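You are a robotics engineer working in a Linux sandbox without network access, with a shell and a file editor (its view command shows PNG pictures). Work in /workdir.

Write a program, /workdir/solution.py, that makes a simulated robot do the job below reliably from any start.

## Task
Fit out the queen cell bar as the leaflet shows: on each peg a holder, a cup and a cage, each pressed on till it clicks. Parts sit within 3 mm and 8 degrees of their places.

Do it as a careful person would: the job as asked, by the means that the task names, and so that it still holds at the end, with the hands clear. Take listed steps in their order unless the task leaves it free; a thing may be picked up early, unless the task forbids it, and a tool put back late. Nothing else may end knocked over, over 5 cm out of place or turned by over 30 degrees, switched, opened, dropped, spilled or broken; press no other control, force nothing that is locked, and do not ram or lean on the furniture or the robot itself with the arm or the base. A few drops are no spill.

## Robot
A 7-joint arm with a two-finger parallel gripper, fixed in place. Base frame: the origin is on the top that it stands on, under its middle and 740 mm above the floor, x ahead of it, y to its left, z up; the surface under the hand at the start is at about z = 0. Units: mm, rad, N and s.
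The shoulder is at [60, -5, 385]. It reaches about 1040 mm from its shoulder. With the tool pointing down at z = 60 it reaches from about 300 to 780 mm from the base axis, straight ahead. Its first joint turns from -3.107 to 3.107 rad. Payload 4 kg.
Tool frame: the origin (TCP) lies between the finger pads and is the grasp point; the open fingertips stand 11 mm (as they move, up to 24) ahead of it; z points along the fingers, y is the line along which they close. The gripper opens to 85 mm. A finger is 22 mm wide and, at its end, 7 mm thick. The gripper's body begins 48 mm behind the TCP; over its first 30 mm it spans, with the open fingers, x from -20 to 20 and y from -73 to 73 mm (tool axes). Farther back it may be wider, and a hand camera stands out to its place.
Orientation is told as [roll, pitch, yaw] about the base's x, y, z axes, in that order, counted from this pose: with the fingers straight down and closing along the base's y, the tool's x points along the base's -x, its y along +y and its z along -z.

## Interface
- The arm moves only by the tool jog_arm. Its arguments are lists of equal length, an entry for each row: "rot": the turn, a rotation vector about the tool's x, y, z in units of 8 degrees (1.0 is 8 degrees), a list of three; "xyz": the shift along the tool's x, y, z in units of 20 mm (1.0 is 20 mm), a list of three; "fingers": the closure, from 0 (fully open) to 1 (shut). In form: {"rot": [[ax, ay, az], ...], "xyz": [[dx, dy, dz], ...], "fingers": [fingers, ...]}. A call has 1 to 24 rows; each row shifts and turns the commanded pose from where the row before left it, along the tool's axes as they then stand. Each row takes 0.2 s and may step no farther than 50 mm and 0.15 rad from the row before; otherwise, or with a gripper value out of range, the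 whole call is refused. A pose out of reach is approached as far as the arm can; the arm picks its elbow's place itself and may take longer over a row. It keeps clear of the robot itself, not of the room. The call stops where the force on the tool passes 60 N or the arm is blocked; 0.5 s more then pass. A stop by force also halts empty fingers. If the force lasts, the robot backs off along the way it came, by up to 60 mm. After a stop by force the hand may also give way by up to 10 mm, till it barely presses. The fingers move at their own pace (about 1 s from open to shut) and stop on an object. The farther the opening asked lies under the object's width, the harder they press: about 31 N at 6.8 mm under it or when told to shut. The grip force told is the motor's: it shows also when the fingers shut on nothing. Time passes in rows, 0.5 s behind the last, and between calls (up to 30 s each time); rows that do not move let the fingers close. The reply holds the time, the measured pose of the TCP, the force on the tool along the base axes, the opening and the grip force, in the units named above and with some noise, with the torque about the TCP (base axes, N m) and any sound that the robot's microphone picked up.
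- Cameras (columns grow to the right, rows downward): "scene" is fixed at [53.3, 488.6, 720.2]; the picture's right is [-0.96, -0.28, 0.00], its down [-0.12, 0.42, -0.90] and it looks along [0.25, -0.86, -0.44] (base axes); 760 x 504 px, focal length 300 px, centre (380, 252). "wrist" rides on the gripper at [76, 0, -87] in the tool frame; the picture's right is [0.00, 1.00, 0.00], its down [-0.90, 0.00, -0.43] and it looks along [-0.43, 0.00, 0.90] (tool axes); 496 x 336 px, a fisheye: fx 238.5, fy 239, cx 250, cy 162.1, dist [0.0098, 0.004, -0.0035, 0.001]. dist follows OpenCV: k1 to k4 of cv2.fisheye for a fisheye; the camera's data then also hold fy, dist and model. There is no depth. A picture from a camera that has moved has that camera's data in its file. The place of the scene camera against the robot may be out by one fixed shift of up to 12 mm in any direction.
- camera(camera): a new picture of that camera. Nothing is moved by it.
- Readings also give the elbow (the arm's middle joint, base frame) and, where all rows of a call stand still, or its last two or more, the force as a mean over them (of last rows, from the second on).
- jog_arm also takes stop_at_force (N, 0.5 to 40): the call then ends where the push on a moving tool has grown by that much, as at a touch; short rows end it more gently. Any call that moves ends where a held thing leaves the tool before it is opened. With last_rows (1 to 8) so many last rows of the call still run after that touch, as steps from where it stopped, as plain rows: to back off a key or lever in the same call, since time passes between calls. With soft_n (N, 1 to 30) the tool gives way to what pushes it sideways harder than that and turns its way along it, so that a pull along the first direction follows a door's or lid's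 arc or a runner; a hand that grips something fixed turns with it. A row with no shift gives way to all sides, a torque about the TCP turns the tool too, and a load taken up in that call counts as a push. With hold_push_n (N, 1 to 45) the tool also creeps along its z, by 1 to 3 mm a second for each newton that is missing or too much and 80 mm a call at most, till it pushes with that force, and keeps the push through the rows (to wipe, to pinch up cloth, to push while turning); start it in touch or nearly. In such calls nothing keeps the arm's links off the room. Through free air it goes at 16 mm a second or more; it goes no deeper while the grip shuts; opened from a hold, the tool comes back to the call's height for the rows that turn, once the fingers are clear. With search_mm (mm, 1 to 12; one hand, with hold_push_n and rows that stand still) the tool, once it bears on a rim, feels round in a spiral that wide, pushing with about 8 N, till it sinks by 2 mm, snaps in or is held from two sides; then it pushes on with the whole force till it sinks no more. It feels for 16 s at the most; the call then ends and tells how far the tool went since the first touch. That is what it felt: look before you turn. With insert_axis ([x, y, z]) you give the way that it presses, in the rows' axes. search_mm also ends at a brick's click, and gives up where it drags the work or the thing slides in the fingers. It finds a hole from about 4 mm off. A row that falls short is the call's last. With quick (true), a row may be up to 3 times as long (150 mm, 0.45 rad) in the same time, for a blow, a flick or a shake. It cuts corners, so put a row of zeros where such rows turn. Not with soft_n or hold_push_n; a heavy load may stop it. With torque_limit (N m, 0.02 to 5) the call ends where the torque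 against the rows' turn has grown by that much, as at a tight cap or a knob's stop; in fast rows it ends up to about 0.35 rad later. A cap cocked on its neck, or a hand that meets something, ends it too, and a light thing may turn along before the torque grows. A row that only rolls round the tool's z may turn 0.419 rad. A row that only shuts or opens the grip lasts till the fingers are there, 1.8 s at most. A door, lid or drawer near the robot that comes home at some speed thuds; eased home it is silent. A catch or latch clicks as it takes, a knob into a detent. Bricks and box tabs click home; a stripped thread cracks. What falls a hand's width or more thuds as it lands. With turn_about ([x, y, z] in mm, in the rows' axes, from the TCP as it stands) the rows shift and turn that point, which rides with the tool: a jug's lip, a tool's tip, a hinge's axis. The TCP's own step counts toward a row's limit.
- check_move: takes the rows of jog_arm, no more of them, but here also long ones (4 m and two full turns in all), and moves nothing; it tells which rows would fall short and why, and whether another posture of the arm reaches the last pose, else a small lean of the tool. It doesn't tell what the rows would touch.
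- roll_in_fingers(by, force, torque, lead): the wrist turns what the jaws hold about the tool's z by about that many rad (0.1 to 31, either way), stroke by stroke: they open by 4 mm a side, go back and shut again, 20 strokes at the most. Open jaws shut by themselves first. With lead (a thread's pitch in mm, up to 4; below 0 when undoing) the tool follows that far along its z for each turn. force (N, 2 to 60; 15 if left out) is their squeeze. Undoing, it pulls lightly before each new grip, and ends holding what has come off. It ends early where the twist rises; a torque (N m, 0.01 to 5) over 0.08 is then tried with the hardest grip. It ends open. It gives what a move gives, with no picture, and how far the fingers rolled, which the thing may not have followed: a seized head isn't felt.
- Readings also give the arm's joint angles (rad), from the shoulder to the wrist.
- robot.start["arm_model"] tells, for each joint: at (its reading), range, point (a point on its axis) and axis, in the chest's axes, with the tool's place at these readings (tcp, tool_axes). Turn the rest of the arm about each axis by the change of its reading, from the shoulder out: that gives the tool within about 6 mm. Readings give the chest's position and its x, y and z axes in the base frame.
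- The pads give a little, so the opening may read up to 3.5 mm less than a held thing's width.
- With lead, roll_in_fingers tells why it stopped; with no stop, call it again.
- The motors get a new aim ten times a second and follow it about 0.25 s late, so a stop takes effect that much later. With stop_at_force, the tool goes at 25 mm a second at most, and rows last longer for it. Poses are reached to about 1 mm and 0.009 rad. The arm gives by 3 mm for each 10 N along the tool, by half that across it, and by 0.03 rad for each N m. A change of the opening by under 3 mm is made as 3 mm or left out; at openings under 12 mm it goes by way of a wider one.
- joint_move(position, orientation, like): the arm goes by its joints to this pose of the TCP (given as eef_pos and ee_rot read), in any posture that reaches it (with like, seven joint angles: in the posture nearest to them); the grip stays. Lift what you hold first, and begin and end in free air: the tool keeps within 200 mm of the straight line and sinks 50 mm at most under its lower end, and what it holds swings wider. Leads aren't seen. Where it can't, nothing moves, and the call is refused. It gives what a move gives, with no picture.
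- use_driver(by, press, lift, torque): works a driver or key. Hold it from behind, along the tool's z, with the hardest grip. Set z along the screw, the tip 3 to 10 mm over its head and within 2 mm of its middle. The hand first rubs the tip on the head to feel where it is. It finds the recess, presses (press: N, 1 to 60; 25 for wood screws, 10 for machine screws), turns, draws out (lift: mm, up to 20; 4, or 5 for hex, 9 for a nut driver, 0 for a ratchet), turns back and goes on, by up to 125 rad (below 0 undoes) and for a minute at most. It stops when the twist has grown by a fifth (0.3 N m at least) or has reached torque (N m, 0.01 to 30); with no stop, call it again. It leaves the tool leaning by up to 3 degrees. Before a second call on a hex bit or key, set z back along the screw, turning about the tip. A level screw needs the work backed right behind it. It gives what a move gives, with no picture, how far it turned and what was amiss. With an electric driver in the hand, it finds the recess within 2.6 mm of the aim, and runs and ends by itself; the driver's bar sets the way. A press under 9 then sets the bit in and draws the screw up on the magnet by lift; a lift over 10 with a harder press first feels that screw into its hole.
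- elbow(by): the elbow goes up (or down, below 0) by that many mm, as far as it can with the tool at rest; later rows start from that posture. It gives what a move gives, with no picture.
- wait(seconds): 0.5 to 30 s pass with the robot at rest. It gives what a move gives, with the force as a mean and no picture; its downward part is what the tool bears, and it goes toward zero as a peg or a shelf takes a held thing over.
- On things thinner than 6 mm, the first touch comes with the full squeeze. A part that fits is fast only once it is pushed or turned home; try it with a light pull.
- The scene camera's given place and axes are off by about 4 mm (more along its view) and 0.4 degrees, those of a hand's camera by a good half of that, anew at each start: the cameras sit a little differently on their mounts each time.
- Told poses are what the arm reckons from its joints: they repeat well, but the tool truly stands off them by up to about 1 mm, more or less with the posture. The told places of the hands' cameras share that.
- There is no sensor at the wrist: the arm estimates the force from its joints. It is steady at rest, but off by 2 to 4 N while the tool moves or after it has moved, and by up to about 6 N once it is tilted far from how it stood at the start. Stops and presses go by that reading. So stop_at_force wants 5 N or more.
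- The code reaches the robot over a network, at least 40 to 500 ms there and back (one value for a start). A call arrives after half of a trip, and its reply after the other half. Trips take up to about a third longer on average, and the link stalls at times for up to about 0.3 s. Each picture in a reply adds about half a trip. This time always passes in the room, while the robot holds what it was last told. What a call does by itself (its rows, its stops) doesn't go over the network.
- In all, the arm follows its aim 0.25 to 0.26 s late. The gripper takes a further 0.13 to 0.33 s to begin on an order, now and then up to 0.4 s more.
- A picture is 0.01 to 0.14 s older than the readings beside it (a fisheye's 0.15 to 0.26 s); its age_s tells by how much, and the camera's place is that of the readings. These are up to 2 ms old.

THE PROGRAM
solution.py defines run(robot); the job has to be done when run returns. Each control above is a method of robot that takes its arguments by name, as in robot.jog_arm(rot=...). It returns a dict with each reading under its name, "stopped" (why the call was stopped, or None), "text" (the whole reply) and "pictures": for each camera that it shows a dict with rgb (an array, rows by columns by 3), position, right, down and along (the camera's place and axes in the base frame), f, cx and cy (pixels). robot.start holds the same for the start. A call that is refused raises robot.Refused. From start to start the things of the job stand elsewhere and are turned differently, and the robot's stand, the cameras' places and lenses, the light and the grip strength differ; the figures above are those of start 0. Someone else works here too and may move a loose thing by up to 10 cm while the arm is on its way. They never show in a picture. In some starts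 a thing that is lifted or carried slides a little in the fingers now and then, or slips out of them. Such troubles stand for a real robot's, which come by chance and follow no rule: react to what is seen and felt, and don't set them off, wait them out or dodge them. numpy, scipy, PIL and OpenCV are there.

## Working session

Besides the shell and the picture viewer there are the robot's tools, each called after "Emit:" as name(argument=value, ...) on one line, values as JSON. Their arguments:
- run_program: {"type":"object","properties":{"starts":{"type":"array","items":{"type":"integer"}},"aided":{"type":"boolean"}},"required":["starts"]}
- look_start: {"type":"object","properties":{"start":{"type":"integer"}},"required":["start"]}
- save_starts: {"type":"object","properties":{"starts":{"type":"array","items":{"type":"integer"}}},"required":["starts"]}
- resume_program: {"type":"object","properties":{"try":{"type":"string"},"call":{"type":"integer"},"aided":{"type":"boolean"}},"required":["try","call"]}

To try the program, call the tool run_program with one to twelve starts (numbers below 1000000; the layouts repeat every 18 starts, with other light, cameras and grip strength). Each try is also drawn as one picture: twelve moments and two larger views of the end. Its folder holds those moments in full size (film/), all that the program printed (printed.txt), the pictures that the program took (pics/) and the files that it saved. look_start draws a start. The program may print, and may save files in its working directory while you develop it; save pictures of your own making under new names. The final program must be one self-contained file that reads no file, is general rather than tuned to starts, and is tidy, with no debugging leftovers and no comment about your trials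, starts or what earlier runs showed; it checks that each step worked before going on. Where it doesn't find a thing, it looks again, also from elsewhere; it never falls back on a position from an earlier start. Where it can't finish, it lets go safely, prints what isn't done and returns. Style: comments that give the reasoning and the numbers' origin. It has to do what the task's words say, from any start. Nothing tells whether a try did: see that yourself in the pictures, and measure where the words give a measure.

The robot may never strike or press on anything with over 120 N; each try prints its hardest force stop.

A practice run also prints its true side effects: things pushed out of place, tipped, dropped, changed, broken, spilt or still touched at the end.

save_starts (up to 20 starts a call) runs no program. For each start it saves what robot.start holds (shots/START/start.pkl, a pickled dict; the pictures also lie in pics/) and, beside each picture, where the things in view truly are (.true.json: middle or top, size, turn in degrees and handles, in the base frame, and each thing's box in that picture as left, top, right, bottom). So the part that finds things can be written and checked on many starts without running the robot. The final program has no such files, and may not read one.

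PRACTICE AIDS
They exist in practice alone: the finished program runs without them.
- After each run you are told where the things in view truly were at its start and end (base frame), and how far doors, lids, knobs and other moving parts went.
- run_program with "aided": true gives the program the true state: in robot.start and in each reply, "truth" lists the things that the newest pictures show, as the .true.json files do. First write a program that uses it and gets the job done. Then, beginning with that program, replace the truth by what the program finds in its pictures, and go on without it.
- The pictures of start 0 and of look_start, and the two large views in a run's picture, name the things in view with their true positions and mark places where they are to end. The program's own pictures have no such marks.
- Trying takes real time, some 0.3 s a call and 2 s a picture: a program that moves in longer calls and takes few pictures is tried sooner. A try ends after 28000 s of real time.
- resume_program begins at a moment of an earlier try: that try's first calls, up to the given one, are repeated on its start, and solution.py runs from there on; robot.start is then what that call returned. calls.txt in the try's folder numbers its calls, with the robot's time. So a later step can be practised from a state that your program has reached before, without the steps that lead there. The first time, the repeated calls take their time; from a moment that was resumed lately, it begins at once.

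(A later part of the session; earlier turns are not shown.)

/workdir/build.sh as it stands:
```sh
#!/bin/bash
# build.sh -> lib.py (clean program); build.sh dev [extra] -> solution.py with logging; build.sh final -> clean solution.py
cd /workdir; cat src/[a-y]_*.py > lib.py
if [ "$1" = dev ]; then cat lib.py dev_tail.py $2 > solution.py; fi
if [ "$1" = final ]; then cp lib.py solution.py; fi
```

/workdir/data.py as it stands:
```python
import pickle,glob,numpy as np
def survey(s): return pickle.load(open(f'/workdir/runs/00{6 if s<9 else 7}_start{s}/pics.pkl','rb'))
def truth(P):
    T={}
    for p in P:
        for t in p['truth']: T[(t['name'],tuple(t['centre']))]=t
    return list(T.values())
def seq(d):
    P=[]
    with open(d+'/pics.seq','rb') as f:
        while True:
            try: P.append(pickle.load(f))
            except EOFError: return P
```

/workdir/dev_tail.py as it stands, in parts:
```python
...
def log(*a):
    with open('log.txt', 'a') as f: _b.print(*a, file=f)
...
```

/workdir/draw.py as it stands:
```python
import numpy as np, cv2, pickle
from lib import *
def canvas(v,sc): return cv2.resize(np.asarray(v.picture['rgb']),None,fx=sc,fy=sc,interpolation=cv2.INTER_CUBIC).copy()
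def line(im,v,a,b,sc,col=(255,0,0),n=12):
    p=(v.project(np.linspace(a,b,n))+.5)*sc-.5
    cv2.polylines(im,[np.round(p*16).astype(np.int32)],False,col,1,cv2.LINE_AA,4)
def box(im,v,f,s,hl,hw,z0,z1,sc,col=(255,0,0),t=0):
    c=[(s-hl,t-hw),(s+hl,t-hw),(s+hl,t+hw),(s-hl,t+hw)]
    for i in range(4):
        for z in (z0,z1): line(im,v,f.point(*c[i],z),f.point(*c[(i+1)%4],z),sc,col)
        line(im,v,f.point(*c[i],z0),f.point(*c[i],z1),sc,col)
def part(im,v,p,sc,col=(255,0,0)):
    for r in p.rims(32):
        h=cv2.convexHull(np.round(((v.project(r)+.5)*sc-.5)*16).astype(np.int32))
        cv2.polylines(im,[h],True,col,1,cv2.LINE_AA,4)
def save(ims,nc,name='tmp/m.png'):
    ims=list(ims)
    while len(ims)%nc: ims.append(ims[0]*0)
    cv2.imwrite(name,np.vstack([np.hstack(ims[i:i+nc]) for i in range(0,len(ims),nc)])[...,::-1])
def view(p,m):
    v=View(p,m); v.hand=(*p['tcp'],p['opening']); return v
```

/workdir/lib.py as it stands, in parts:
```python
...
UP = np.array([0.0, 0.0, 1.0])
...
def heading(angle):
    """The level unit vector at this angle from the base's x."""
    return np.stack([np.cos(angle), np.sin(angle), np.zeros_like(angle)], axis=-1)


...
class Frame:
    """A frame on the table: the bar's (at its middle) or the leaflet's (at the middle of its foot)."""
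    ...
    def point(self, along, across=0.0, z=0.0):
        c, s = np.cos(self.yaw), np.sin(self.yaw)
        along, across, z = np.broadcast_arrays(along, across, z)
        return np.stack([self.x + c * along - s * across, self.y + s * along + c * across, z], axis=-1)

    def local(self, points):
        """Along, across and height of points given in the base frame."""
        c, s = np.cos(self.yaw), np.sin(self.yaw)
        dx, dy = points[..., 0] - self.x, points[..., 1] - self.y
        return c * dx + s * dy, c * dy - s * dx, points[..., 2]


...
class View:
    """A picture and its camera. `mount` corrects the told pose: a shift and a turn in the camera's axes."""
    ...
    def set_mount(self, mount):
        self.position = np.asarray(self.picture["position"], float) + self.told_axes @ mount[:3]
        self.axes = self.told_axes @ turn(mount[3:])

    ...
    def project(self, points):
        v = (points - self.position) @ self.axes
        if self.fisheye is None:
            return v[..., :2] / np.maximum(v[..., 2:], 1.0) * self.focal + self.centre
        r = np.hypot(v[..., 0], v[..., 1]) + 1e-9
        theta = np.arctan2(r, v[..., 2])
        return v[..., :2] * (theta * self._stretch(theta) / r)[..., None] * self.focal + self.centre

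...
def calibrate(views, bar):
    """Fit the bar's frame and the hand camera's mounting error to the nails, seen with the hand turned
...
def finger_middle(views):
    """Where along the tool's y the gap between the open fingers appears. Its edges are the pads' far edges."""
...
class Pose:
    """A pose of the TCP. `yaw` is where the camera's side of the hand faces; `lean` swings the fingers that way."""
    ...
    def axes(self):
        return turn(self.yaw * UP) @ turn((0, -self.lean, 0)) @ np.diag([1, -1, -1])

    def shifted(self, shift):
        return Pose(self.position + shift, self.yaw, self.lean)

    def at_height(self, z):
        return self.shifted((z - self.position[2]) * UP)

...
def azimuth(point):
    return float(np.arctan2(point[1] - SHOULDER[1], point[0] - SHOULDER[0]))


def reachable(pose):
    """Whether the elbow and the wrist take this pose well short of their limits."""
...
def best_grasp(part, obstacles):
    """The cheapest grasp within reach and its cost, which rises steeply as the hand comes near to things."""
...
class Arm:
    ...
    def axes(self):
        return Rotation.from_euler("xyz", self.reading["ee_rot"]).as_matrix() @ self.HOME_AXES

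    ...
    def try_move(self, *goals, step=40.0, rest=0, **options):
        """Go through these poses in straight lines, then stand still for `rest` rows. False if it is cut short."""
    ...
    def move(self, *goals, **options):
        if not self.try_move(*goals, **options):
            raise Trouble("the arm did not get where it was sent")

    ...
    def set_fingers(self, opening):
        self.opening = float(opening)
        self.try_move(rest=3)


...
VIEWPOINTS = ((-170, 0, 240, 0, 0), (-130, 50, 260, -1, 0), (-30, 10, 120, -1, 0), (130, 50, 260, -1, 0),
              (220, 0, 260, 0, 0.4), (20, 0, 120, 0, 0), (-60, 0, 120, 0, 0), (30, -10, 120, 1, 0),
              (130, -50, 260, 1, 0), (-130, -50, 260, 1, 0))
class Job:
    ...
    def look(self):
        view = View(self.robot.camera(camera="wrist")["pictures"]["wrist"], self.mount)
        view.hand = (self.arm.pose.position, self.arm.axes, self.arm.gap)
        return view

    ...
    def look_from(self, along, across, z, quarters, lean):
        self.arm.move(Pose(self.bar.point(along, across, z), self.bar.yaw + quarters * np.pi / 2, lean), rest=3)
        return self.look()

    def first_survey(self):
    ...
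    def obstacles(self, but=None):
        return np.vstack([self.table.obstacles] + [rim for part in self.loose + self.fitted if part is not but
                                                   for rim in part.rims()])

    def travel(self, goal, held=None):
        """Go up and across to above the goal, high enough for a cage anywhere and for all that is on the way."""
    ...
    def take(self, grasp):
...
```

```bash
cd /workdir && ./L 010_start3 192 215 230; echo; ./L 011_start10 285 312 230; echo; grep -n -B12 -A12 "TOUCH cup.* 4.3" runs/012_start16/log.txt | sed 's/ q \[[^]]*\]//' | cut -c1-200
```

```text
192 take>travel 10 t317 [228.0, 193.3, 109.6] [0.002, -0.175, -2.454] F [-0.7, 0.8, 0.8] o 24.8 0.1 
193 take>look PIC 47 [('cell cup', [225.0, 191.0, 9.0], 0, [0.0, 17.0])]
HOVER cup [224.7 190.9   8.5] 0.75 [ 39.2 -10.    0. ]
194 take 1 t319 [229.2, 193.7, 109.4] [0.002, -0.175, -2.454] F [-1.1, 0.8, 0.3] o 24.8 0.0 
195 take 18 t323 [228.7, 193.3, 32.5] [0.002, -0.175, -2.454] F [-1.0, 0.2, 2.0] o 24.8 0.0 
196 take>settle 2 t324 [228.3, 193.2, 33.8] [0.002, -0.175, -2.454] F [-0.3, 0.8, 1.4] o 24.8 0.1 
197 take>look PIC 48 []
CLOSE [224.7 190.9   8.5] 0.0
198 take>set_fingers 3 t327 [228.3, 193.2, 33.7] [0.002, -0.175, -2.454] F [-0.3, 0.7, 1.4] o 12.1 30.6 
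199 take 3 t328 [228.3, 193.2, 33.7] [0.002, -0.175, -2.454] F [-0.3, 0.7, 1.4] o 12.1 31.6 
200 take>look PIC 49 []
HELD [ 0.2 -0.  25.5] [-17.4   0.  -98.5]
201 put_down>travel 21 t334 [43.4, 503.4, 119.4] [-0.002, -0.173, -1.536] F [-1.5, -1.9, 0.9] o 12.1 30.9 
202 put_down>look PIC 50 [('cell cup', [44.0, 500.0, 94.0], 0, [86.0, 103.0])]
203 put_down 4 t336 [42.9, 503.3, 45.4] [-0.002, -0.173, -1.536] F [-1.2, -0.6, 2.0] o 12.1 30.2 
204 put_down 10 t338 [43.3, 503.4, 33.9] [0.0, -0.173, -1.536] F [0.1, 0.1, 3.5] o 12.1 31.0 
205 put_down>set_fingers 3 t340 [43.3, 503.4, 33.9] [0.0, -0.173, -1.536] F [-0.1, -0.1, 2.7] o 24.8 0.1 
206 take>travel 6 t342 [43.1, 498.6, 110.2] [0.0, -0.004, -1.536] F [-2.6, 1.2, 0.2] o 24.8 0.1 
207 take>look PIC 51 [('cell cup', [44.0, 500.0, 9.0], 0, [0.0, 17.0])]
HOVER cup [ 42.9 499.    8.5] 1.0 [91.9  0.   0. ]
208 take 1 t343 [43.0, 498.5, 109.9] [0.0, -0.004, -1.536] F [-2.5, 1.2, 0.2] o 24.8 0.1 
209 take 18 t348 [42.6, 497.5, 34.3] [0.0, -0.004, -1.536] F [-1.4, -0.6, 0.4] o 24.8 0.1 
210 take>settle 2 t349 [42.5, 498.6, 34.6] [-0.002, 0.005, -1.536] F [-1.5, -1.4, -0.1] o 24.8 0.0 
211 take>look PIC 52 [('cell cup', [44.0, 500.0, 9.0], 0, [0.0, 17.0])]
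CLOSE [ 42.8 499.1   8.5] 0.99
212 take>set_fingers 3 t351 [42.4, 498.6, 34.5] [-0.002, 0.005, -1.536] F [-1.4, -1.4, -0.2] o 12.1 30.7 
213 take 3 t352 [42.5, 498.6, 34.5] [-0.002, 0.005, -1.536] F [-1.4, -1.4, -0.2] o 12.1 31.3 
214 take>look PIC 53 [('cell cup', [42.0, 500.0, 9.0], 0, [0.0, 17.0])]
HELD [ 0.4  0.  26. ] [   0.5   -0.  -100. ]
215 press_on>travel 19 t357 [363.8, 456.5, 119.4] [0.002, 0.003, -2.355] F [-2.8, 1.1, -0.2] o 12.1 31.2 

285 press_on 3 t436 [526.9, 15.2, 100.3] [0.002, 0.0, 3.14] F [0.9, 0.1, 0.0] o 0.0 34.4 
286 press_on 4 t437 [527.0, 15.4, 130.5] [0.002, 0.002, 3.14] F [1.3, 0.9, -0.2] o 50.5 0.0 
287 press_on>look PIC 60 [('cell cup', [527.0, 15.0, 58.0], 0, [49.0, 66.0]), ('cup holder', [527.0, 15.0, 46.0], 0, [36.0, 56.0])]
288 take>travel 14 t441 [412.6, -34.4, 110.5] [0.002, 0.347, -1.648] F [0.8, 2.2, -0.1] o 24.4 0.0 
289 take>look PIC 61 [('cell cup', [413.0, -26.0, 9.0], 6, [0.0, 18.0])]
HOVER cup [414.3 -26.3   8.5] 0.5 [85.7 20.   0. ]
290 take 1 t442 [413.6, -34.1, 110.7] [0.002, 0.345, -1.648] F [0.1, 2.0, 0.1] o 24.4 0.1 
291 take 18 t447 [413.6, -34.5, 31.7] [0.002, 0.347, -1.648] F [-1.6, 3.0, 1.0] o 24.4 0.0 
292 take>settle 2 t448 [413.7, -34.6, 31.8] [0.002, 0.347, -1.648] F [-1.6, 3.1, 0.9] o 24.4 0.1 
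293 take>look PIC 62 [('cell cup', [413.0, -26.0, 9.0], 6, [0.0, 18.0])]
CLOSE [414.  -26.6   8.5] 0.1
294 take>set_fingers 3 t450 [413.4, -34.8, 33.0] [0.002, 0.347, -1.648] F [-1.0, 2.9, 1.4] o 12.5 43.2 
295 take 3 t451 [413.4, -34.8, 33.0] [0.002, 0.347, -1.648] F [-1.0, 3.0, 1.3] o 12.5 42.9 
296 take>look PIC 63 [('cell cup', [414.0, -26.0, 9.0], 7, [0.0, 18.0])]
HELD [-0.6 -0.  25.8] [ 34.   0. -94.]
297 put_down>travel 18 t456 [421.6, 255.8, 119.8] [0.0, 0.347, -2.524] F [0.4, 2.0, 0.6] o 12.5 42.6 
298 put_down>look PIC 64 [('cell cup', [429.0, 261.0, 96.0], 7, [87.0, 105.0])]
299 put_down 4 t457 [421.2, 255.6, 44.9] [0.0, 0.347, -2.525] F [-0.2, 1.3, 0.2] o 12.5 43.0 
300 put_down 10 t460 [421.5, 255.7, 32.7] [0.0, 0.347, -2.524] F [0.7, 1.3, 1.0] o 12.5 43.1 
301 put_down>set_fingers 3 t462 [421.1, 255.5, 32.7] [0.0, 0.347, -2.524] F [0.7, 0.3, 0.8] o 24.9 0.0 
302 take>travel 7 t464 [428.0, 260.6, 110.0] [0.0, -0.002, -2.524] F [-0.8, 0.3, 0.5] o 24.9 0.0 
303 take>look PIC 65 [('cell cup', [429.0, 261.0, 9.0], 0, [0.0, 17.0])]
HOVER cup [428.  260.5   8.5] 1.0 [35.3  0.   0. ]
304 take 1 t465 [428.0, 260.6, 110.1] [0.0, -0.002, -2.524] F [-0.7, 0.4, 0.5] o 24.9 0.0 
305 take 18 t469 [428.0, 260.9, 33.3] [0.0, -0.002, -2.524] F [0.0, 1.5, 0.0] o 24.9 0.0 
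306 take>look PIC 66 [('cell cup', [429.0, 261.0, 9.0], 0, [0.0, 17.0])]
CLOSE [428.2 260.6   8.5] 0.96
307 take>set_fingers 3 t471 [428.1, 260.9, 33.5] [0.0, 0.0, -2.524] F [0.0, 1.6, 0.0] o 12.5 43.1 
308 take 3 t472 [428.0, 260.9, 33.5] [0.0, 0.0, -2.524] F [0.0, 1.6, 0.1] o 12.5 42.8 
309 take>look PIC 67 [('cell cup', [429.0, 261.0, 9.0], 0, [0.0, 17.0])]
HELD [-0.  0. 25.] [   0.    0. -100.]
310 press_on>travel 18 t477 [580.5, 14.0, 116.6] [-0.004, 0.0, 3.142] F [-0.2, 1.5, 0.5] o 11.9 42.4 
311 press_on 3 t478 [580.6, 14.4, 98.6] [-0.004, 0.0, 3.142] F [2.1, 1.1, 0.2] o 11.9 43.4 
312 press_on>settle 2 t479 [580.5, 14.4, 99.8] [0.002, 0.002, 3.135] F [1.6, 1.6, -1.0] o 11.9 42.5 

276-228 take>settle 2 t385 [552.5, -0.1, 34.1] [0.0, 0.002, 1.918] F [0.3, 0.6, -0.6] o 24.8 0.1 
277-229 take>look PIC 47 [('cell cup', [553.0, -1.0, 9.0], 0, [0.0, 17.0])]
278-CLOSE [552.2   0.4   8.5] 0.44
279-230 take>set_fingers 3 t388 [552.5, -0.1, 34.1] [0.0, 0.002, 1.918] F [0.0, 0.3, -0.5] o 12.0 26.1 
280-231 take 3 t389 [552.5, -0.1, 34.1] [0.0, 0.002, 1.918] F [0.1, 0.6, -0.6] o 12.0 25.2 
281-232 take>look PIC 48 [('cell cup', [553.0, -1.0, 9.0], 0, [0.0, 17.0])]
282-HELD [-0.7  0.  25.6] [   0.2    0.  -100. ]
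283-233 press_on>travel 15 t393 [477.8, 64.3, 118.6] [-0.002, 0.0, 3.133] F [0.2, -0.2, 0.4] o 12.0 25.3 
284-234 press_on 3 t394 [478.3, 64.3, 100.6] [-0.002, 0.0, 3.133] F [-0.9, -0.1, 1.3] o 12.0 25.9 
285-235 press_on>look PIC 49 [('cup holder', [477.0, 65.0, 46.0], 0, [36.0, 56.0]), ('cell cup', [479.0, 64.0, 75.0], 0, [66.0, 84.0])]
286-236 press_on 4 t396 [478.0, 64.4, 92.9] [-0.001, 0.0, 3.14] F [-0.6, -0.9, 0.5] o 12.0 25.5 
287-237 press_on 13 t399 [476.8, 64.9, 87.4] [-0.001, 0.0, 3.14] F [-0.2, -0.2, 0.1] o 12.0 26.3 stopped in row 10: the force on the tool changed by as much as was asked; the commanded pose now lies o
288:TOUCH cup [-0.9  0.2  4.3]
289-238 press_on>press 3 t400 [477.1, 64.9, 87.5] [-0.003, -0.003, 3.14] F [-3.7, 0.2, 5.6] o 12.0 26.1 
290-239 press_on>press 3 t402 [477.0, 64.9, 84.5] [-0.003, -0.005, 3.14] F [-3.3, 0.2, 6.4] o 12.0 25.9 
291-240 press_on>press 3 t403 [477.0, 64.9, 84.4] [-0.003, -0.005, 3.14] F [-4.1, 0.2, 10.6] o 12.0 25.8 
292-241 press_on>press 3 t404 [477.2, 64.9, 84.2] [-0.005, -0.002, 3.141] F [-4.6, 0.7, 14.6] o 12.0 26.1 
293-242 press_on>press 3 t406 [477.5, 64.8, 83.9] [-0.003, 0.0, 3.14] F [-4.7, -1.0, 18.0] o 12.0 25.4 
294-243 press_on>press 3 t407 [478.0, 64.8, 82.1] [-0.003, 0.004, 3.14] F [-4.9, -1.1, 19.5] o 12.0 26.1 heard: snap
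295-244 press_on>press 3 t408 [478.0, 64.8, 82.1] [-0.003, 0.002, 3.14] F [-2.5, -0.1, 3.6] o 12.0 26.0 
296-PRESSED cup snap [ 0.3  0.1 -1. ] 2.3
297-245 press_on>set_fingers 3 t410 [478.2, 65.1, 80.9] [-0.003, 0.002, 3.14] F [0.9, 0.5, 1.1] o 29.1 0.1 
298-246 press_on 2 t412 [477.0, 64.7, 100.4] [-0.003, 0.002, 3.14] F [0.1, -1.2, 0.2] o 29.1 0.1 
299-247 press_on>set_fingers 3 t414 [476.9, 64.6, 100.4] [-0.003, 0.002, 3.14] F [0.2, -1.4, 0.1] o 0.0 20.2 
300-248 press_on 15 t418 [476.9, 64.5, 89.9] [-0.003, 0.002, 3.14] F [0.3, 0.4, 1.0] o 0.0 16.1 stopped in row 15: the force on the tool changed by as much as was asked; the commanded pose now lies on
```

```bash
cd /workdir && cat > t_m.py <<'E'
import sys,numpy as np,cv2
from data import seq
from draw import save
ims=[]
for d in ('runs/012_start12','runs/012_start16','runs/011_start9'):
    P=seq(d); pairs=[(a,b) for a,b in zip(P,P[1:]) if a['who'].endswith('take>look') and b['who'].endswith('press_on>look')]
    for k in (1,7,10):
        for p in pairs[k]:
            ims.append(cv2.resize(np.asarray(p['rgb'])[150:300,215:285],None,fx=3,fy=3,interpolation=cv2.INTER_CUBIC))
save(ims,6)
E
python t_m.py
```

```text
(no output)
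```

View /workdir/tmp/m.png

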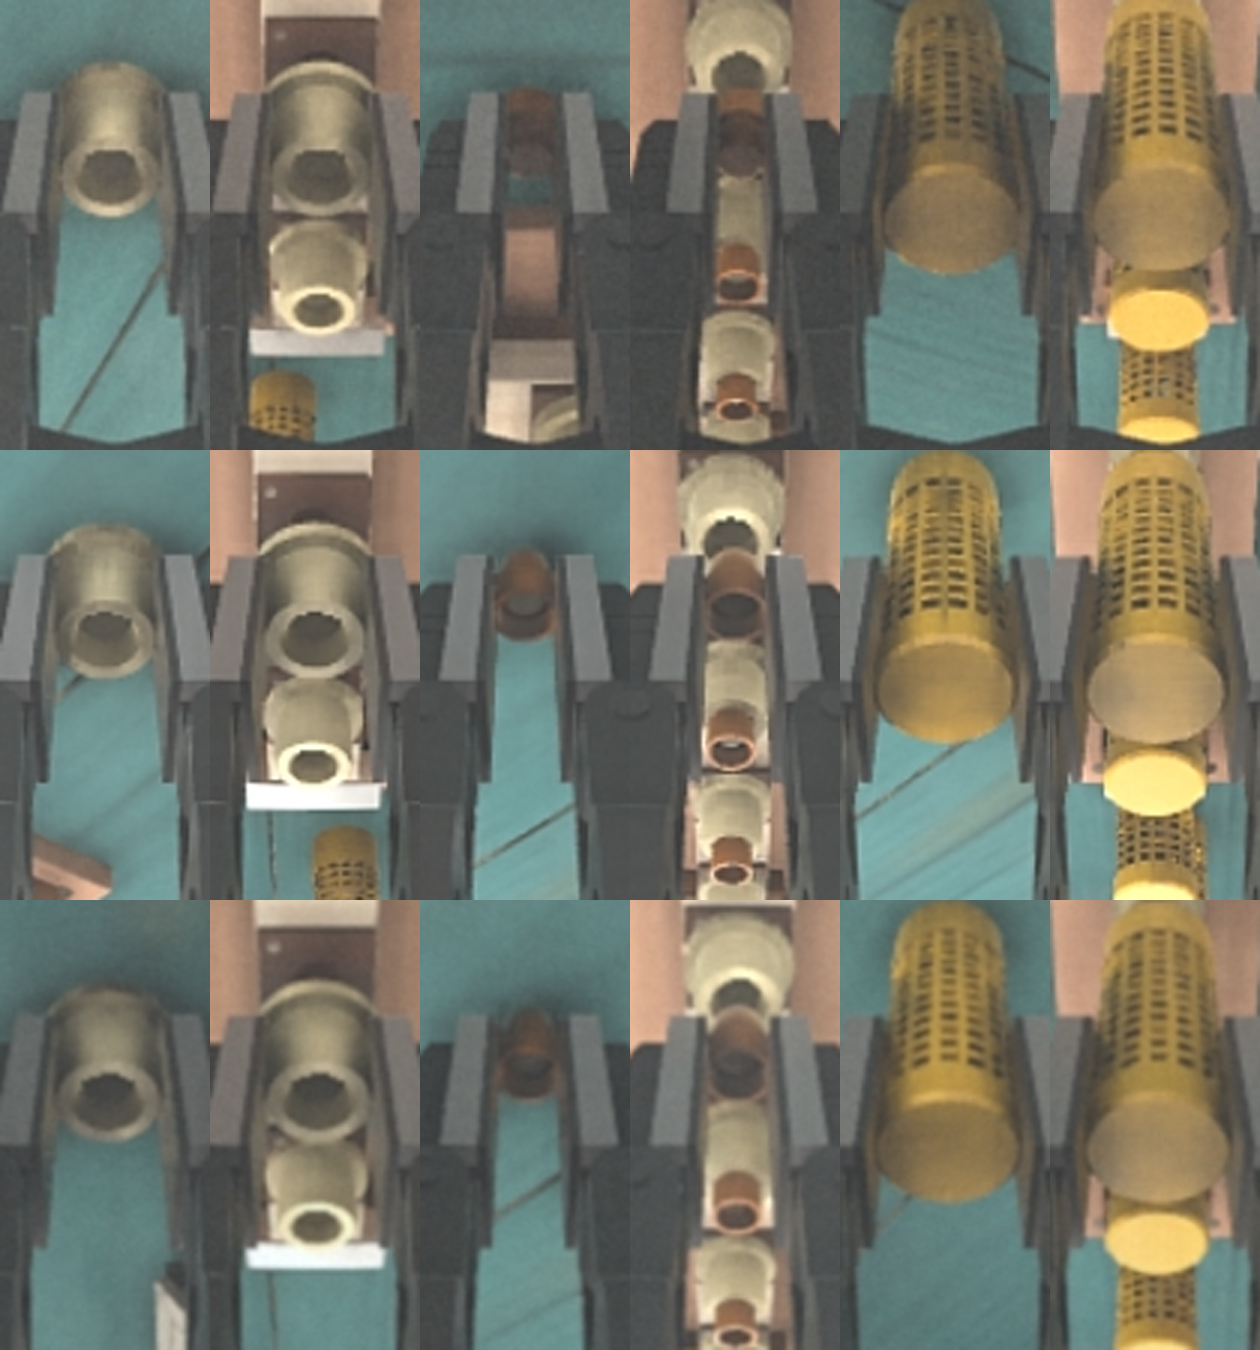

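```bash
cd /workdir && cat > t_lat.py <<'E'
import glob,sys,re,numpy as np
from data import seq
from lib import *
np.set_printoptions(precision=2,suppress=True,linewidth=200)
for d in sorted(glob.glob('runs/01[012]*')):
    P=seq(d)
    W=[p for p in P if p.get('model')=='fisheye']
    T=[]
    for p in W:
        v=View(p); T.append(((p['tcp'][0]-v.position)@v.axes, v.axes.T@p['tcp'][1]))
    t=np.median([a for a,b in T],0); R=Rotation.from_matrix([b for a,b in T]).mean().as_matrix()
    m=re.search(r'MAP Frame\(x=np.float64\((.*?)\), y=np.float64\((.*?)\), yaw=np.float64\((.*?)\)',open(d+'/log.txt').read())
    bar=Frame(*map(float,m.groups()))
    views=[View(p) for p in W[:11]]
    bar,mount=calibrate([v for v in views if v.position[2]<250],bar)
    for v in views:
        v.set_mount(np.zeros(6)); v.hand=(v.position+v.axes@t,v.axes@R,85); v.set_mount(mount)
    seats=np.array(sorted({tuple(t['centre']) for p in P for t in (p['truth'] or []) if t['name']=='cup holder' and t['foot_top_z']==[36,56]}))
    print(d,'lat',round(finger_middle(views),2),'mount',mount[:3],mount[3:]*1000,'seat err',np.array(bar.local(seats.mean(0)))[:2],len(seats))
E
python t_lat.py
```

```text
runs/010_start0 lat -0.07 mount [ 1.27 -0.3   0.13] [-0.67  2.99  6.68] seat err [0.17 0.15] 4
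runs/010_start2 lat 0.8 mount [ 0.11 -0.43 -0.83] [ 0.25  6.55 -2.73] seat err [-0.37  0.25] 4
runs/010_start3 lat 0.03 mount [ 1.55  3.28 -1.65] [-0.64 -1.51 -1.93] seat err [-5.08 -0.2 ] 5
runs/010_start4 lat -0.31 mount [-0.34 -0.16  1.35] [-4.28  0.78 -0.72] seat err [-0.98 -0.88] 4
runs/010_start5 lat -0.07 mount [-2.4   1.2  -1.35] [-1.28  0.48  1.95] seat err [-0.    0.36] 4
runs/010_start6 lat 0.38 mount [0.86 1.58 1.46] [-5.    0.1   3.27] seat err [0.44 0.38] 4
runs/011_start10 lat -0.51 mount [-1.13 -2.57  4.73] [-6.05 -1.46  1.28] seat err [ 0.24 -0.54] 4
runs/011_start11 lat -0.45 mount [-1.34 -1.22 -2.06] [-0.37  0.01  1.06] seat err [ 0.47 -0.35] 4
runs/011_start2 lat 0.83 mount [ 0.37 -0.27 -0.77] [ 0.93  4.91 -1.33] seat err [-0.31  0.28] 4
runs/011_start7 lat 0.1 mount [-1.43 -0.28 -4.32] [-0.16  3.59  3.3 ] seat err [0.29 0.13] 4
runs/011_start8 lat -0.42 mount [-0.98  0.21 -4.41] [-0.95 -2.49  1.66] seat err [0.38 0.52] 4
runs/011_start9 lat 0.42 mount [-0.21 -1.74 -0.12] [-1.07  0.44 -2.81] seat err [0.6  0.91] 4
runs/012_start12 lat 0.23 mount [-0.83  2.08 -4.92] [-1.47  1.56 -0.8 ] seat err [0.12 0.44] 4
runs/012_start13 lat 0.52 mount [-2.19 -0.36 -3.  ] [ 1.05  5.68 -1.17] seat err [-0.58  0.77] 4
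runs/012_start14 lat -0.5 mount [ 1.1  -1.71 -3.7 ] [-0.4   8.44 -6.33] seat err [0.   0.36] 4
runs/012_start15 lat 0.21 mount [ 2.97 -1.06  4.16] [-3.24  2.75  0.16] seat err [-1.19  0.54] 4
runs/012_start16 lat -0.21 mount [ 0.63 -0.15 -3.05] [-1.79 -0.36  0.86] seat err [-0.07 -0.24] 4
runs/012_start17 lat -0.47 mount [ 0.45 -1.    1.38] [-2.88 -3.13  6.09] seat err [-0.89  0.41] 4
```

```bash
cd /workdir && python t_lat.py > tmp/lat.txt; cat > t_lat2.py <<'E'
import re,numpy as np
np.set_printoptions(precision=2,suppress=True,linewidth=200)
X=[]
for l in open('tmp/lat.txt'):
    d,_,lat=l.split()[:3]; s=open(d+'/log.txt').read()
    m=re.search(r'LATERAL (\S+)',s); ap=float(m.group(1)) if m else 0
    yaw=float(re.search(r'yaw=np.float64\((.*?)\)',s).group(1))
    out=[]
    for k in ('holder','cup','cage'):
        v=np.array([list(map(float,x.split())) for x in re.findall(r'PRESSED %s snap \[(.*?)\]'%k,s)])
        if not len(v): v=np.full((1,3),np.nan)
        v=np.median(v,0); out+=[np.cos(yaw)*v[0]+np.sin(yaw)*v[1],-np.sin(yaw)*v[0]+np.cos(yaw)*v[1]]
    print(d,lat,round(ap,2),'along',np.array(out[::2]),'across',np.array(out[1::2]),'across uncorrected',np.round(np.nanmean(out[1::2])+ap,2))
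    X.append((float(lat),np.nanmean(out[1::2])+ap))
X=np.array(X); print(np.polyfit(*X.T,1),np.corrcoef(X.T)[0,1],X[:,1].std(),(X[:,1]-X[:,0]).std())
E
python t_lat2.py
```

```text
runs/010_start0 -0.07 0 along [0.25 0.55 0.85] across [ 0.    0.25 -0.15] across uncorrected 0.03
runs/010_start2 0.8 0 along [0.7 1.4 1. ] across [0.45 0.79 0.3 ] across uncorrected 0.51
runs/010_start3 0.03 0 along [0.32 0.35 1.13] across [0.18 0.28 0.28] across uncorrected 0.25
runs/010_start4 -0.31 0 along [0.3 1.1 1.3] across [-0.5 -0.4 -0.6] across uncorrected -0.5
runs/010_start5 -0.07 0 along [0.2  0.65 1.1 ] across [ 0.   -0.05  0.1 ] across uncorrected 0.02
runs/010_start6 0.38 0 along [0.3   nan 1.25] across [0.45  nan 0.45] across uncorrected 0.45
runs/011_start10 -0.51 -0.83 along [ 0.2  -0.15  0.8 ] across [0.6  0.65 0.45] across uncorrected -0.26
runs/011_start11 -0.45 -0.47 along [ 0.15 -0.25  1.  ] across [-0.1  -0.05 -0.1 ] across uncorrected -0.55
runs/011_start2 0.83 0.69 along [1.   0.95 1.15] across [-0.05 -0.2  -0.1 ] across uncorrected 0.57
runs/011_start7 0.1 0.3 along [-0.05 -0.15  1.  ] across [0.1  0.15 0.3 ] across uncorrected 0.49
runs/011_start8 -0.42 -0.48 along [0.4  0.7  1.25] across [0.5  0.25 0.35] across uncorrected -0.11
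runs/011_start9 0.42 0.81 along [0.25 0.35 1.  ] across [ 0.   -0.15  0.2 ] across uncorrected 0.82
runs/012_start12 0.23 0.27 along [ 0.11 -0.21  0.92] across [-0.11  0.21  0.14] across uncorrected 0.35
runs/012_start13 0.52 0.55 along [ 0.4  -0.45  0.8 ] across [ 0.1 -0.   0.1] across uncorrected 0.61
runs/012_start14 -0.5 -0.66 along [ 0.35 -0.4   0.95] across [0.3  0.15 0.25] across uncorrected -0.42
runs/012_start15 0.21 0.45 along [-0.04 -0.18  0.53] across [-0.25 -0.25 -0.04] across uncorrected 0.27
runs/012_start16 -0.21 -0.44 along [0.15 0.15 1.1 ] across [0.35 0.05 0.25] across uncorrected -0.22
runs/012_start17 -0.47 -0.58 along [ 0.1  -0.3   0.65] across [0.4  0.35 0.3 ] across uncorrected -0.23
[0.86 0.09] 0.8902292912902459 0.40959697753405294 0.19654952915048343
```

```bash
cd /workdir
cat > x13.py <<'E'

def experiment(robot):
    job = Job(robot); arm = job.arm
    job.first_survey()
    rng = np.random.default_rng(int(abs(job.bar.x*10)))
    todo = list(job.loose); n = 0
    for part in todo:
        cost, grasp = best_grasp(part, job.obstacles(but=part))
        if grasp is None: continue
        try: held = job.take(grasp)
        except Trouble as t: log('T', t); arm.set_fingers(40); arm.move(arm.aim.at_height(150)); continue
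        n += 1
        along = rng.uniform(-130, 130); across = rng.choice([-24, 24]) if n % 4 == 0 else rng.choice([-1, 1]) * rng.uniform(70, 150)
        pose = Pose(job.bar.point(along, across, 50.0), job.bar.yaw, rng.uniform(-0.6, 0.9))
        try:
            job.travel(pose, held)
            if n % 4 == 0: arm.try_move(arm.aim.shifted(-30*UP), stop_at_force=6)
        except Trouble as t: log('T', t)
        arm.set_fingers(50)
    arm.move(arm.aim.at_height(200)); arm.opening = 85
    job.travel(Pose(job.bar.point(-20, 0, 300.0), job.bar.yaw))
    T = {}
    for vp in ((-20, 0, 300, 0, 0),) + VIEWPOINTS:
        job.look_from(*vp)
        for t in SPY.truth:
            if t['name'] in ('cup holder', 'cell cup', 'roller cage') and all(np.linalg.norm(np.array(k) - t['centre']) > 6 for k in T): T[tuple(t['centre'])] = t
    for c, t in T.items():
        log('PART', t)
        c = np.array(c)
        for d in (-1.9, 0, 1.9):
            yaw = azimuth(c) + d
            pose = Pose(c + 50 * heading(yaw), yaw).at_height(96)
            if reachable(pose):
                try: job.travel(pose)
                except Trouble as e: log('T', e); continue
                job.look()
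E
./build.sh dev x13.py
```

```text
(no output)
```

Emit:
run_program(starts=[0,12,9,16], aided=true)

```text
start 0: the program ran to its end; ended at 487 s after 264 calls; force stops 0; side effects: none; picture: runs/013_start0/film.png
truly, at the start (base frame, mm): cup holder middle [733.0, 55.0, 10.0], turned 11.0 degrees; cell cup middle [457.0, -27.0, 9.0], turned -177.0 degrees; roller cage middle [580.0, 245.0, 36.0], turned -145.0 degrees; cup holder middle [573.0, -95.0, 10.0], turned 79.0 degrees; cell cup middle [337.0, 168.0, 9.0], turned -147.0 degrees; roller cage middle [277.0, -24.0, 36.0], turned -58.0 degrees; cup holder middle [753.0, -161.0, 10.0], turned 99.0 degrees; cell cup middle [591.0, -21.0, 9.0], turned 2.0 degrees; roller cage middle [393.0, 130.0, 36.0], turned -149.0 degrees; cup holder middle [620.0, -90.0, 10.0], turned 119.0 degrees; cell cup middle [377.0, -75.0, 9.0], turned 54.0 degrees; roller cage middle [457.0, 15.0, 36.0], turned -81.0 degrees; cell bar leaflet middle [497.0, -254.0, 133.0], turned -176.0 degrees
truly, at the end (base frame, mm): cup holder middle [551.0, 140.0, 11.0], turned -24.0 degrees; cell cup middle [483.0, -11.0, 6.0], turned 109.0 degrees; roller cage middle [582.0, 118.0, 12.0], turned 98.0 degrees; cup holder middle [522.0, -37.0, 11.0], turned 80.0 degrees; cell cup middle [581.0, 16.0, 6.0], turned -71.0 degrees; roller cage middle [412.0, 256.0, 12.0], turned 152.0 degrees; cup holder middle [422.0, 116.0, 10.0], turned -74.0 degrees; cell cup middle [629.0, -19.0, 9.0], turned -93.0 degrees; roller cage middle [504.0, 160.0, 12.0], turned 105.0 degrees; cup holder middle [588.0, -131.0, 11.0], turned -71.0 degrees; cell cup middle [531.0, 112.0, 6.0], turned 69.0 degrees; roller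 cage middle [477.0, -40.0, 12.0], turned 63.0 degrees; cell bar leaflet middle [497.0, -254.0, 133.0], turned -176.0 degrees; grafting tool middle [99.0, -210.0, 4.0], turned -156.0 degrees

start 12: the program ran to its end; ended at 525 s after 254 calls; force stops 0; side effects: none; picture: runs/013_start12/film.png
truly, at the start (base frame, mm): cup holder middle [394.0, 517.0, 10.0], turned -118.0 degrees; cell cup middle [547.0, 277.0, 9.0], turned -145.0 degrees; roller cage middle [361.0, 184.0, 36.0], turned 112.0 degrees; cup holder middle [426.0, 276.0, 10.0], turned 74.0 degrees; cell cup middle [577.0, 325.0, 9.0], turned -48.0 degrees; roller cage middle [407.0, 210.0, 36.0], turned 174.0 degrees; cup holder middle [642.0, 407.0, 10.0], turned 150.0 degrees; cell cup middle [265.0, 115.0, 9.0], turned 38.0 degrees; roller cage middle [390.0, 134.0, 36.0], turned 149.0 degrees; cup holder middle [326.0, 569.0, 10.0], turned -107.0 degrees; cell cup middle [199.0, 69.0, 9.0], turned 38.0 degrees; roller cage middle [235.0, 204.0, 36.0], turned -127.0 degrees
truly, at the end (base frame, mm): cup holder middle [331.0, 367.0, 11.0], turned 169.0 degrees; cell cup middle [545.0, 360.0, 9.0], turned -135.0 degrees; roller cage middle [570.0, 336.0, 12.0], turned 117.0 degrees; cup holder middle [241.0, 418.0, 10.0], turned 5.0 degrees; cell cup middle [424.0, 191.0, 9.0], turned -11.0 degrees; roller cage middle [450.0, 262.0, 12.0], turned -69.0 degrees; cup holder middle [371.0, 189.0, 11.0], turned -100.0 degrees; cell cup middle [492.0, 334.0, 6.0], turned -152.0 degrees; roller cage middle [317.0, 506.0, 12.0], turned 169.0 degrees; cup holder middle [454.0, 233.0, 11.0], turned -14.0 degrees; cell cup middle [509.0, 169.0, 6.0], turned 107.0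 degrees; roller cage middle [208.0, 203.0, 12.0], turned -59.0 degrees; cell bar leaflet middle [567.0, 76.0, 133.0], turned -140.0 degrees; grafting tool middle [290.0, -149.0, 4.0], turned -111.0 degrees

start 9: the program ran to its end; ended at 456 s after 246 calls; force stops 0; side effects: qb cup2 on the floor; picture: runs/013_start9/film.png
truly, at the start (base frame, mm): cell cup middle [657.0, 78.0, 9.0], turned 127.0 degrees; roller cage middle [524.0, 66.0, 36.0], turned -77.0 degrees; cup holder middle [695.0, -38.0, 10.0], turned -64.0 degrees; cell cup middle [380.0, 219.0, 9.0], turned -146.0 degrees; roller cage middle [317.0, 169.0, 36.0], turned -113.0 degrees; cup holder middle [490.0, 269.0, 10.0], turned 5.0 degrees; cell cup middle [664.0, 181.0, 9.0], turned 82.0 degrees; roller cage middle [408.0, 33.0, 36.0], turned 157.0 degrees; cup holder middle [841.0, 164.0, 10.0], turned 17.0 degrees; cell cup middle [362.0, 5.0, 9.0], turned -165.0 degrees; roller cage middle [466.0, 189.0, 36.0], turned 97.0 degrees
truly, at the end (base frame, mm): cup holder middle [772.0, 159.0, 10.0], turned 82.0 degrees; cell cup middle [458.0, -38.0, 6.0], turned -135.0 degrees; roller cage middle [530.0, 230.0, 36.0], turned -2.0 degrees; cup holder middle [487.0, -79.0, 11.0], turned -62.0 degrees; roller cage middle [382.0, 4.0, 12.0], turned 56.0 degrees; cup holder middle [502.0, 38.0, 11.0], turned -55.0 degrees; cell cup middle [467.0, 137.0, 15.0], turned 87.0 degrees; roller cage middle [475.0, 42.0, 12.0], turned -8.0 degrees; cup holder middle [616.0, 204.0, 11.0], turned 97.0 degrees; cell cup middle [425.0, 187.0, 6.0], turned -91.0 degrees; roller cage middle [576.0, 8.0, 12.0], turned 88.0 degrees; cell bar leaflet middle [452.0, -192.0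, 133.0], turned 174.0 degrees; bee candy tin middle [920.0, -200.0, 30.0], turned 168.0 degrees

start 16: the program ran to its end; ended at 496 s after 251 calls; force stops 0; side effects: none; picture: runs/013_start16/film.png
truly, at the start (base frame, mm): cup holder middle [671.0, 94.0, 10.0], turned -39.0 degrees; cell cup middle [683.0, 243.0, 9.0], turned 86.0 degrees; roller cage middle [310.0, -26.0, 36.0], turned -139.0 degrees; cup holder middle [787.0, -39.0, 10.0], turned -41.0 degrees; cell cup middle [346.0, 137.0, 9.0], turned -119.0 degrees; roller cage middle [373.0, -52.0, 36.0], turned 112.0 degrees; cup holder middle [671.0, 40.0, 10.0], turned -77.0 degrees; cell cup middle [443.0, 20.0, 9.0], turned -45.0 degrees; roller cage middle [445.0, 209.0, 36.0], turned 33.0 degrees; cup holder middle [521.0, 146.0, 10.0], turned 132.0 degrees; cell cup middle [553.0, -1.0, 9.0], turned -30.0 degrees; roller cage middle [260.0, 53.0, 36.0], turned 147.0 degrees
truly, at the end (base frame, mm): cup holder middle [275.0, 203.0, 11.0], turned -164.0 degrees; cell cup middle [306.0, 243.0, 6.0], turned 147.0 degrees; roller cage middle [322.0, 198.0, 12.0], turned 57.0 degrees; cup holder middle [866.0, -10.0, 10.0], turned -38.0 degrees; cell cup middle [510.0, -71.0, 6.0], turned 54.0 degrees; roller cage middle [412.0, 9.0, 12.0], turned -75.0 degrees; cup holder middle [417.0, 183.0, 11.0], turned -126.0 degrees; cell cup middle [560.0, -25.0, 6.0], turned 91.0 degrees; roller cage middle [405.0, 117.0, 17.0], turned -112.0 degrees; cup holder middle [601.0, -70.0, 11.0], turned 57.0 degrees; cell cup middle [557.0, -85.0, 6.0], turned 107.0 degrees; roller cage middle [315.0, 13.0, 12.0], turned -105.0 degrees; cell bar leaflet middle [453.0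, -209.0, 133.0], turned -174.0 degrees
```

```bash
cd /workdir && grep -h PART runs/013_start*/log.txt | sed "s/PART {'name': //; s/'centre': //; s/'size': //; s/'foot_top_z': //" | sort | cut -c1-130 | awk 'NR%2==0'; cat > t_m.py <<'E'
import sys,numpy as np,cv2
from data import seq
from draw import *
ims=[]
for d in sys.argv[1:]:
    P=seq('runs/'+d)
    for p in P:
        if p['who'].endswith('experiment>look'):
            v=View(p); pos,ax=p['tcp']; c=pos-50*ax[:,0]
            if not p['truth']: continue
            t=min(p['truth'],key=lambda t:np.linalg.norm((t['centre']-c)[:2]))
            px=v.project(np.array(t['centre'])); s=100 if 'cage' in t['name'] else 50
            ims.append(cv2.resize(cv2.getRectSubPix(np.asarray(p['rgb']),(s,s),tuple(px)),(150,150),interpolation=cv2.INTER_CUBIC))
save(ims,9)
E
python t_m.py 013_start9 013_start12
```

```text
'cell cup', [306.0, 243.0, 6.0], [12.0, 12.0, 17.0], 'yaw': 147.0, 'tilt': 90, [0.0, 13.0]}
'cell cup', [425.0, 187.0, 6.0], [12.0, 12.0, 17.0], 'yaw': -91.0, 'tilt': 90, [-2.0, 14.0]}
'cell cup', [467.0, 137.0, 15.0], [12.0, 12.0, 17.0], 'yaw': 87.0, 'tilt': 90, [9.0, 22.0]}
'cell cup', [492.0, 334.0, 6.0], [12.0, 12.0, 17.0], 'yaw': -152.0, 'tilt': 79, [-3.0, 16.0]}
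'cell cup', [510.0, -71.0, 6.0], [12.0, 12.0, 17.0], 'yaw': 54.0, 'tilt': 90, [-2.0, 15.0]}
'cell cup', [545.0, 360.0, 9.0], [12.0, 12.0, 17.0], 'yaw': -135.0, 'tilt': 0, [0.0, 17.0]}
'cell cup', [560.0, -25.0, 6.0], [12.0, 12.0, 17.0], 'yaw': 91.0, 'tilt': 90, [-2.0, 15.0]}
'cell cup', [629.0, -19.0, 9.0], [12.0, 12.0, 17.0], 'yaw': -93.0, 'tilt': 180, [0.0, 17.0]}
'cup holder', [275.0, 203.0, 11.0], [26.0, 24.0, 20.0], 'yaw': -164.0, 'tilt': 102, [-8.0, 30.0]}
'cup holder', [371.0, 189.0, 11.0], [26.0, 24.0, 20.0], 'yaw': -100.0, 'tilt': 102, [-8.0, 30.0]}
'cup holder', [422.0, 116.0, 10.0], [26.0, 24.0, 20.0], 'yaw': -74.0, 'tilt': 180, [0.0, 20.0]}
'cup holder', [487.0, -79.0, 11.0], [26.0, 24.0, 20.0], 'yaw': -62.0, 'tilt': 102, [-8.0, 30.0]}
'cup holder', [522.0, -37.0, 11.0], [26.0, 24.0, 20.0], 'yaw': 80.0, 'tilt': 102, [-3.0, 25.0]}
'cup holder', [588.0, -131.0, 11.0], [26.0, 24.0, 20.0], 'yaw': -71.0, 'tilt': 102, [-7.0, 28.0]}
'cup holder', [616.0, 204.0, 11.0], [26.0, 24.0, 20.0], 'yaw': 97.0, 'tilt': 102, [-7.0, 28.0]}
'cup holder', [866.0, -10.0, 10.0], [26.0, 24.0, 20.0], 'yaw': -38.0, 'tilt': 0, [0.0, 20.0]}
'roller cage', [315.0, 13.0, 12.0], [26.0, 25.0, 72.0], 'yaw': -105.0, 'tilt': 90, [-4.0, 28.0]}
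'roller cage', [322.0, 198.0, 12.0], [26.0, 25.0, 72.0], 'yaw': 57.0, 'tilt': 90, [-4.0, 28.0]}
'roller cage', [405.0, 117.0, 17.0], [26.0, 25.0, 72.0], 'yaw': -112.0, 'tilt': 99, [-6.0, 40.0]}
'roller cage', [412.0, 9.0, 12.0], [26.0, 25.0, 72.0], 'yaw': -75.0, 'tilt': 90, [-6.0, 30.0]}
'roller cage', [475.0, 42.0, 12.0], [26.0, 25.0, 72.0], 'yaw': -8.0, 'tilt': 90, [-6.0, 30.0]}
'roller cage', [504.0, 160.0, 12.0], [26.0, 25.0, 72.0], 'yaw': 105.0, 'tilt': 91, [-2.0, 27.0]}
'roller cage', [570.0, 336.0, 12.0], [26.0, 25.0, 72.0], 'yaw': 117.0, 'tilt': 90, [-6.0, 30.0]}
'roller cage', [582.0, 118.0, 12.0], [26.0, 25.0, 72.0], 'yaw': 98.0, 'tilt': 91, [-2.0, 27.0]}
```

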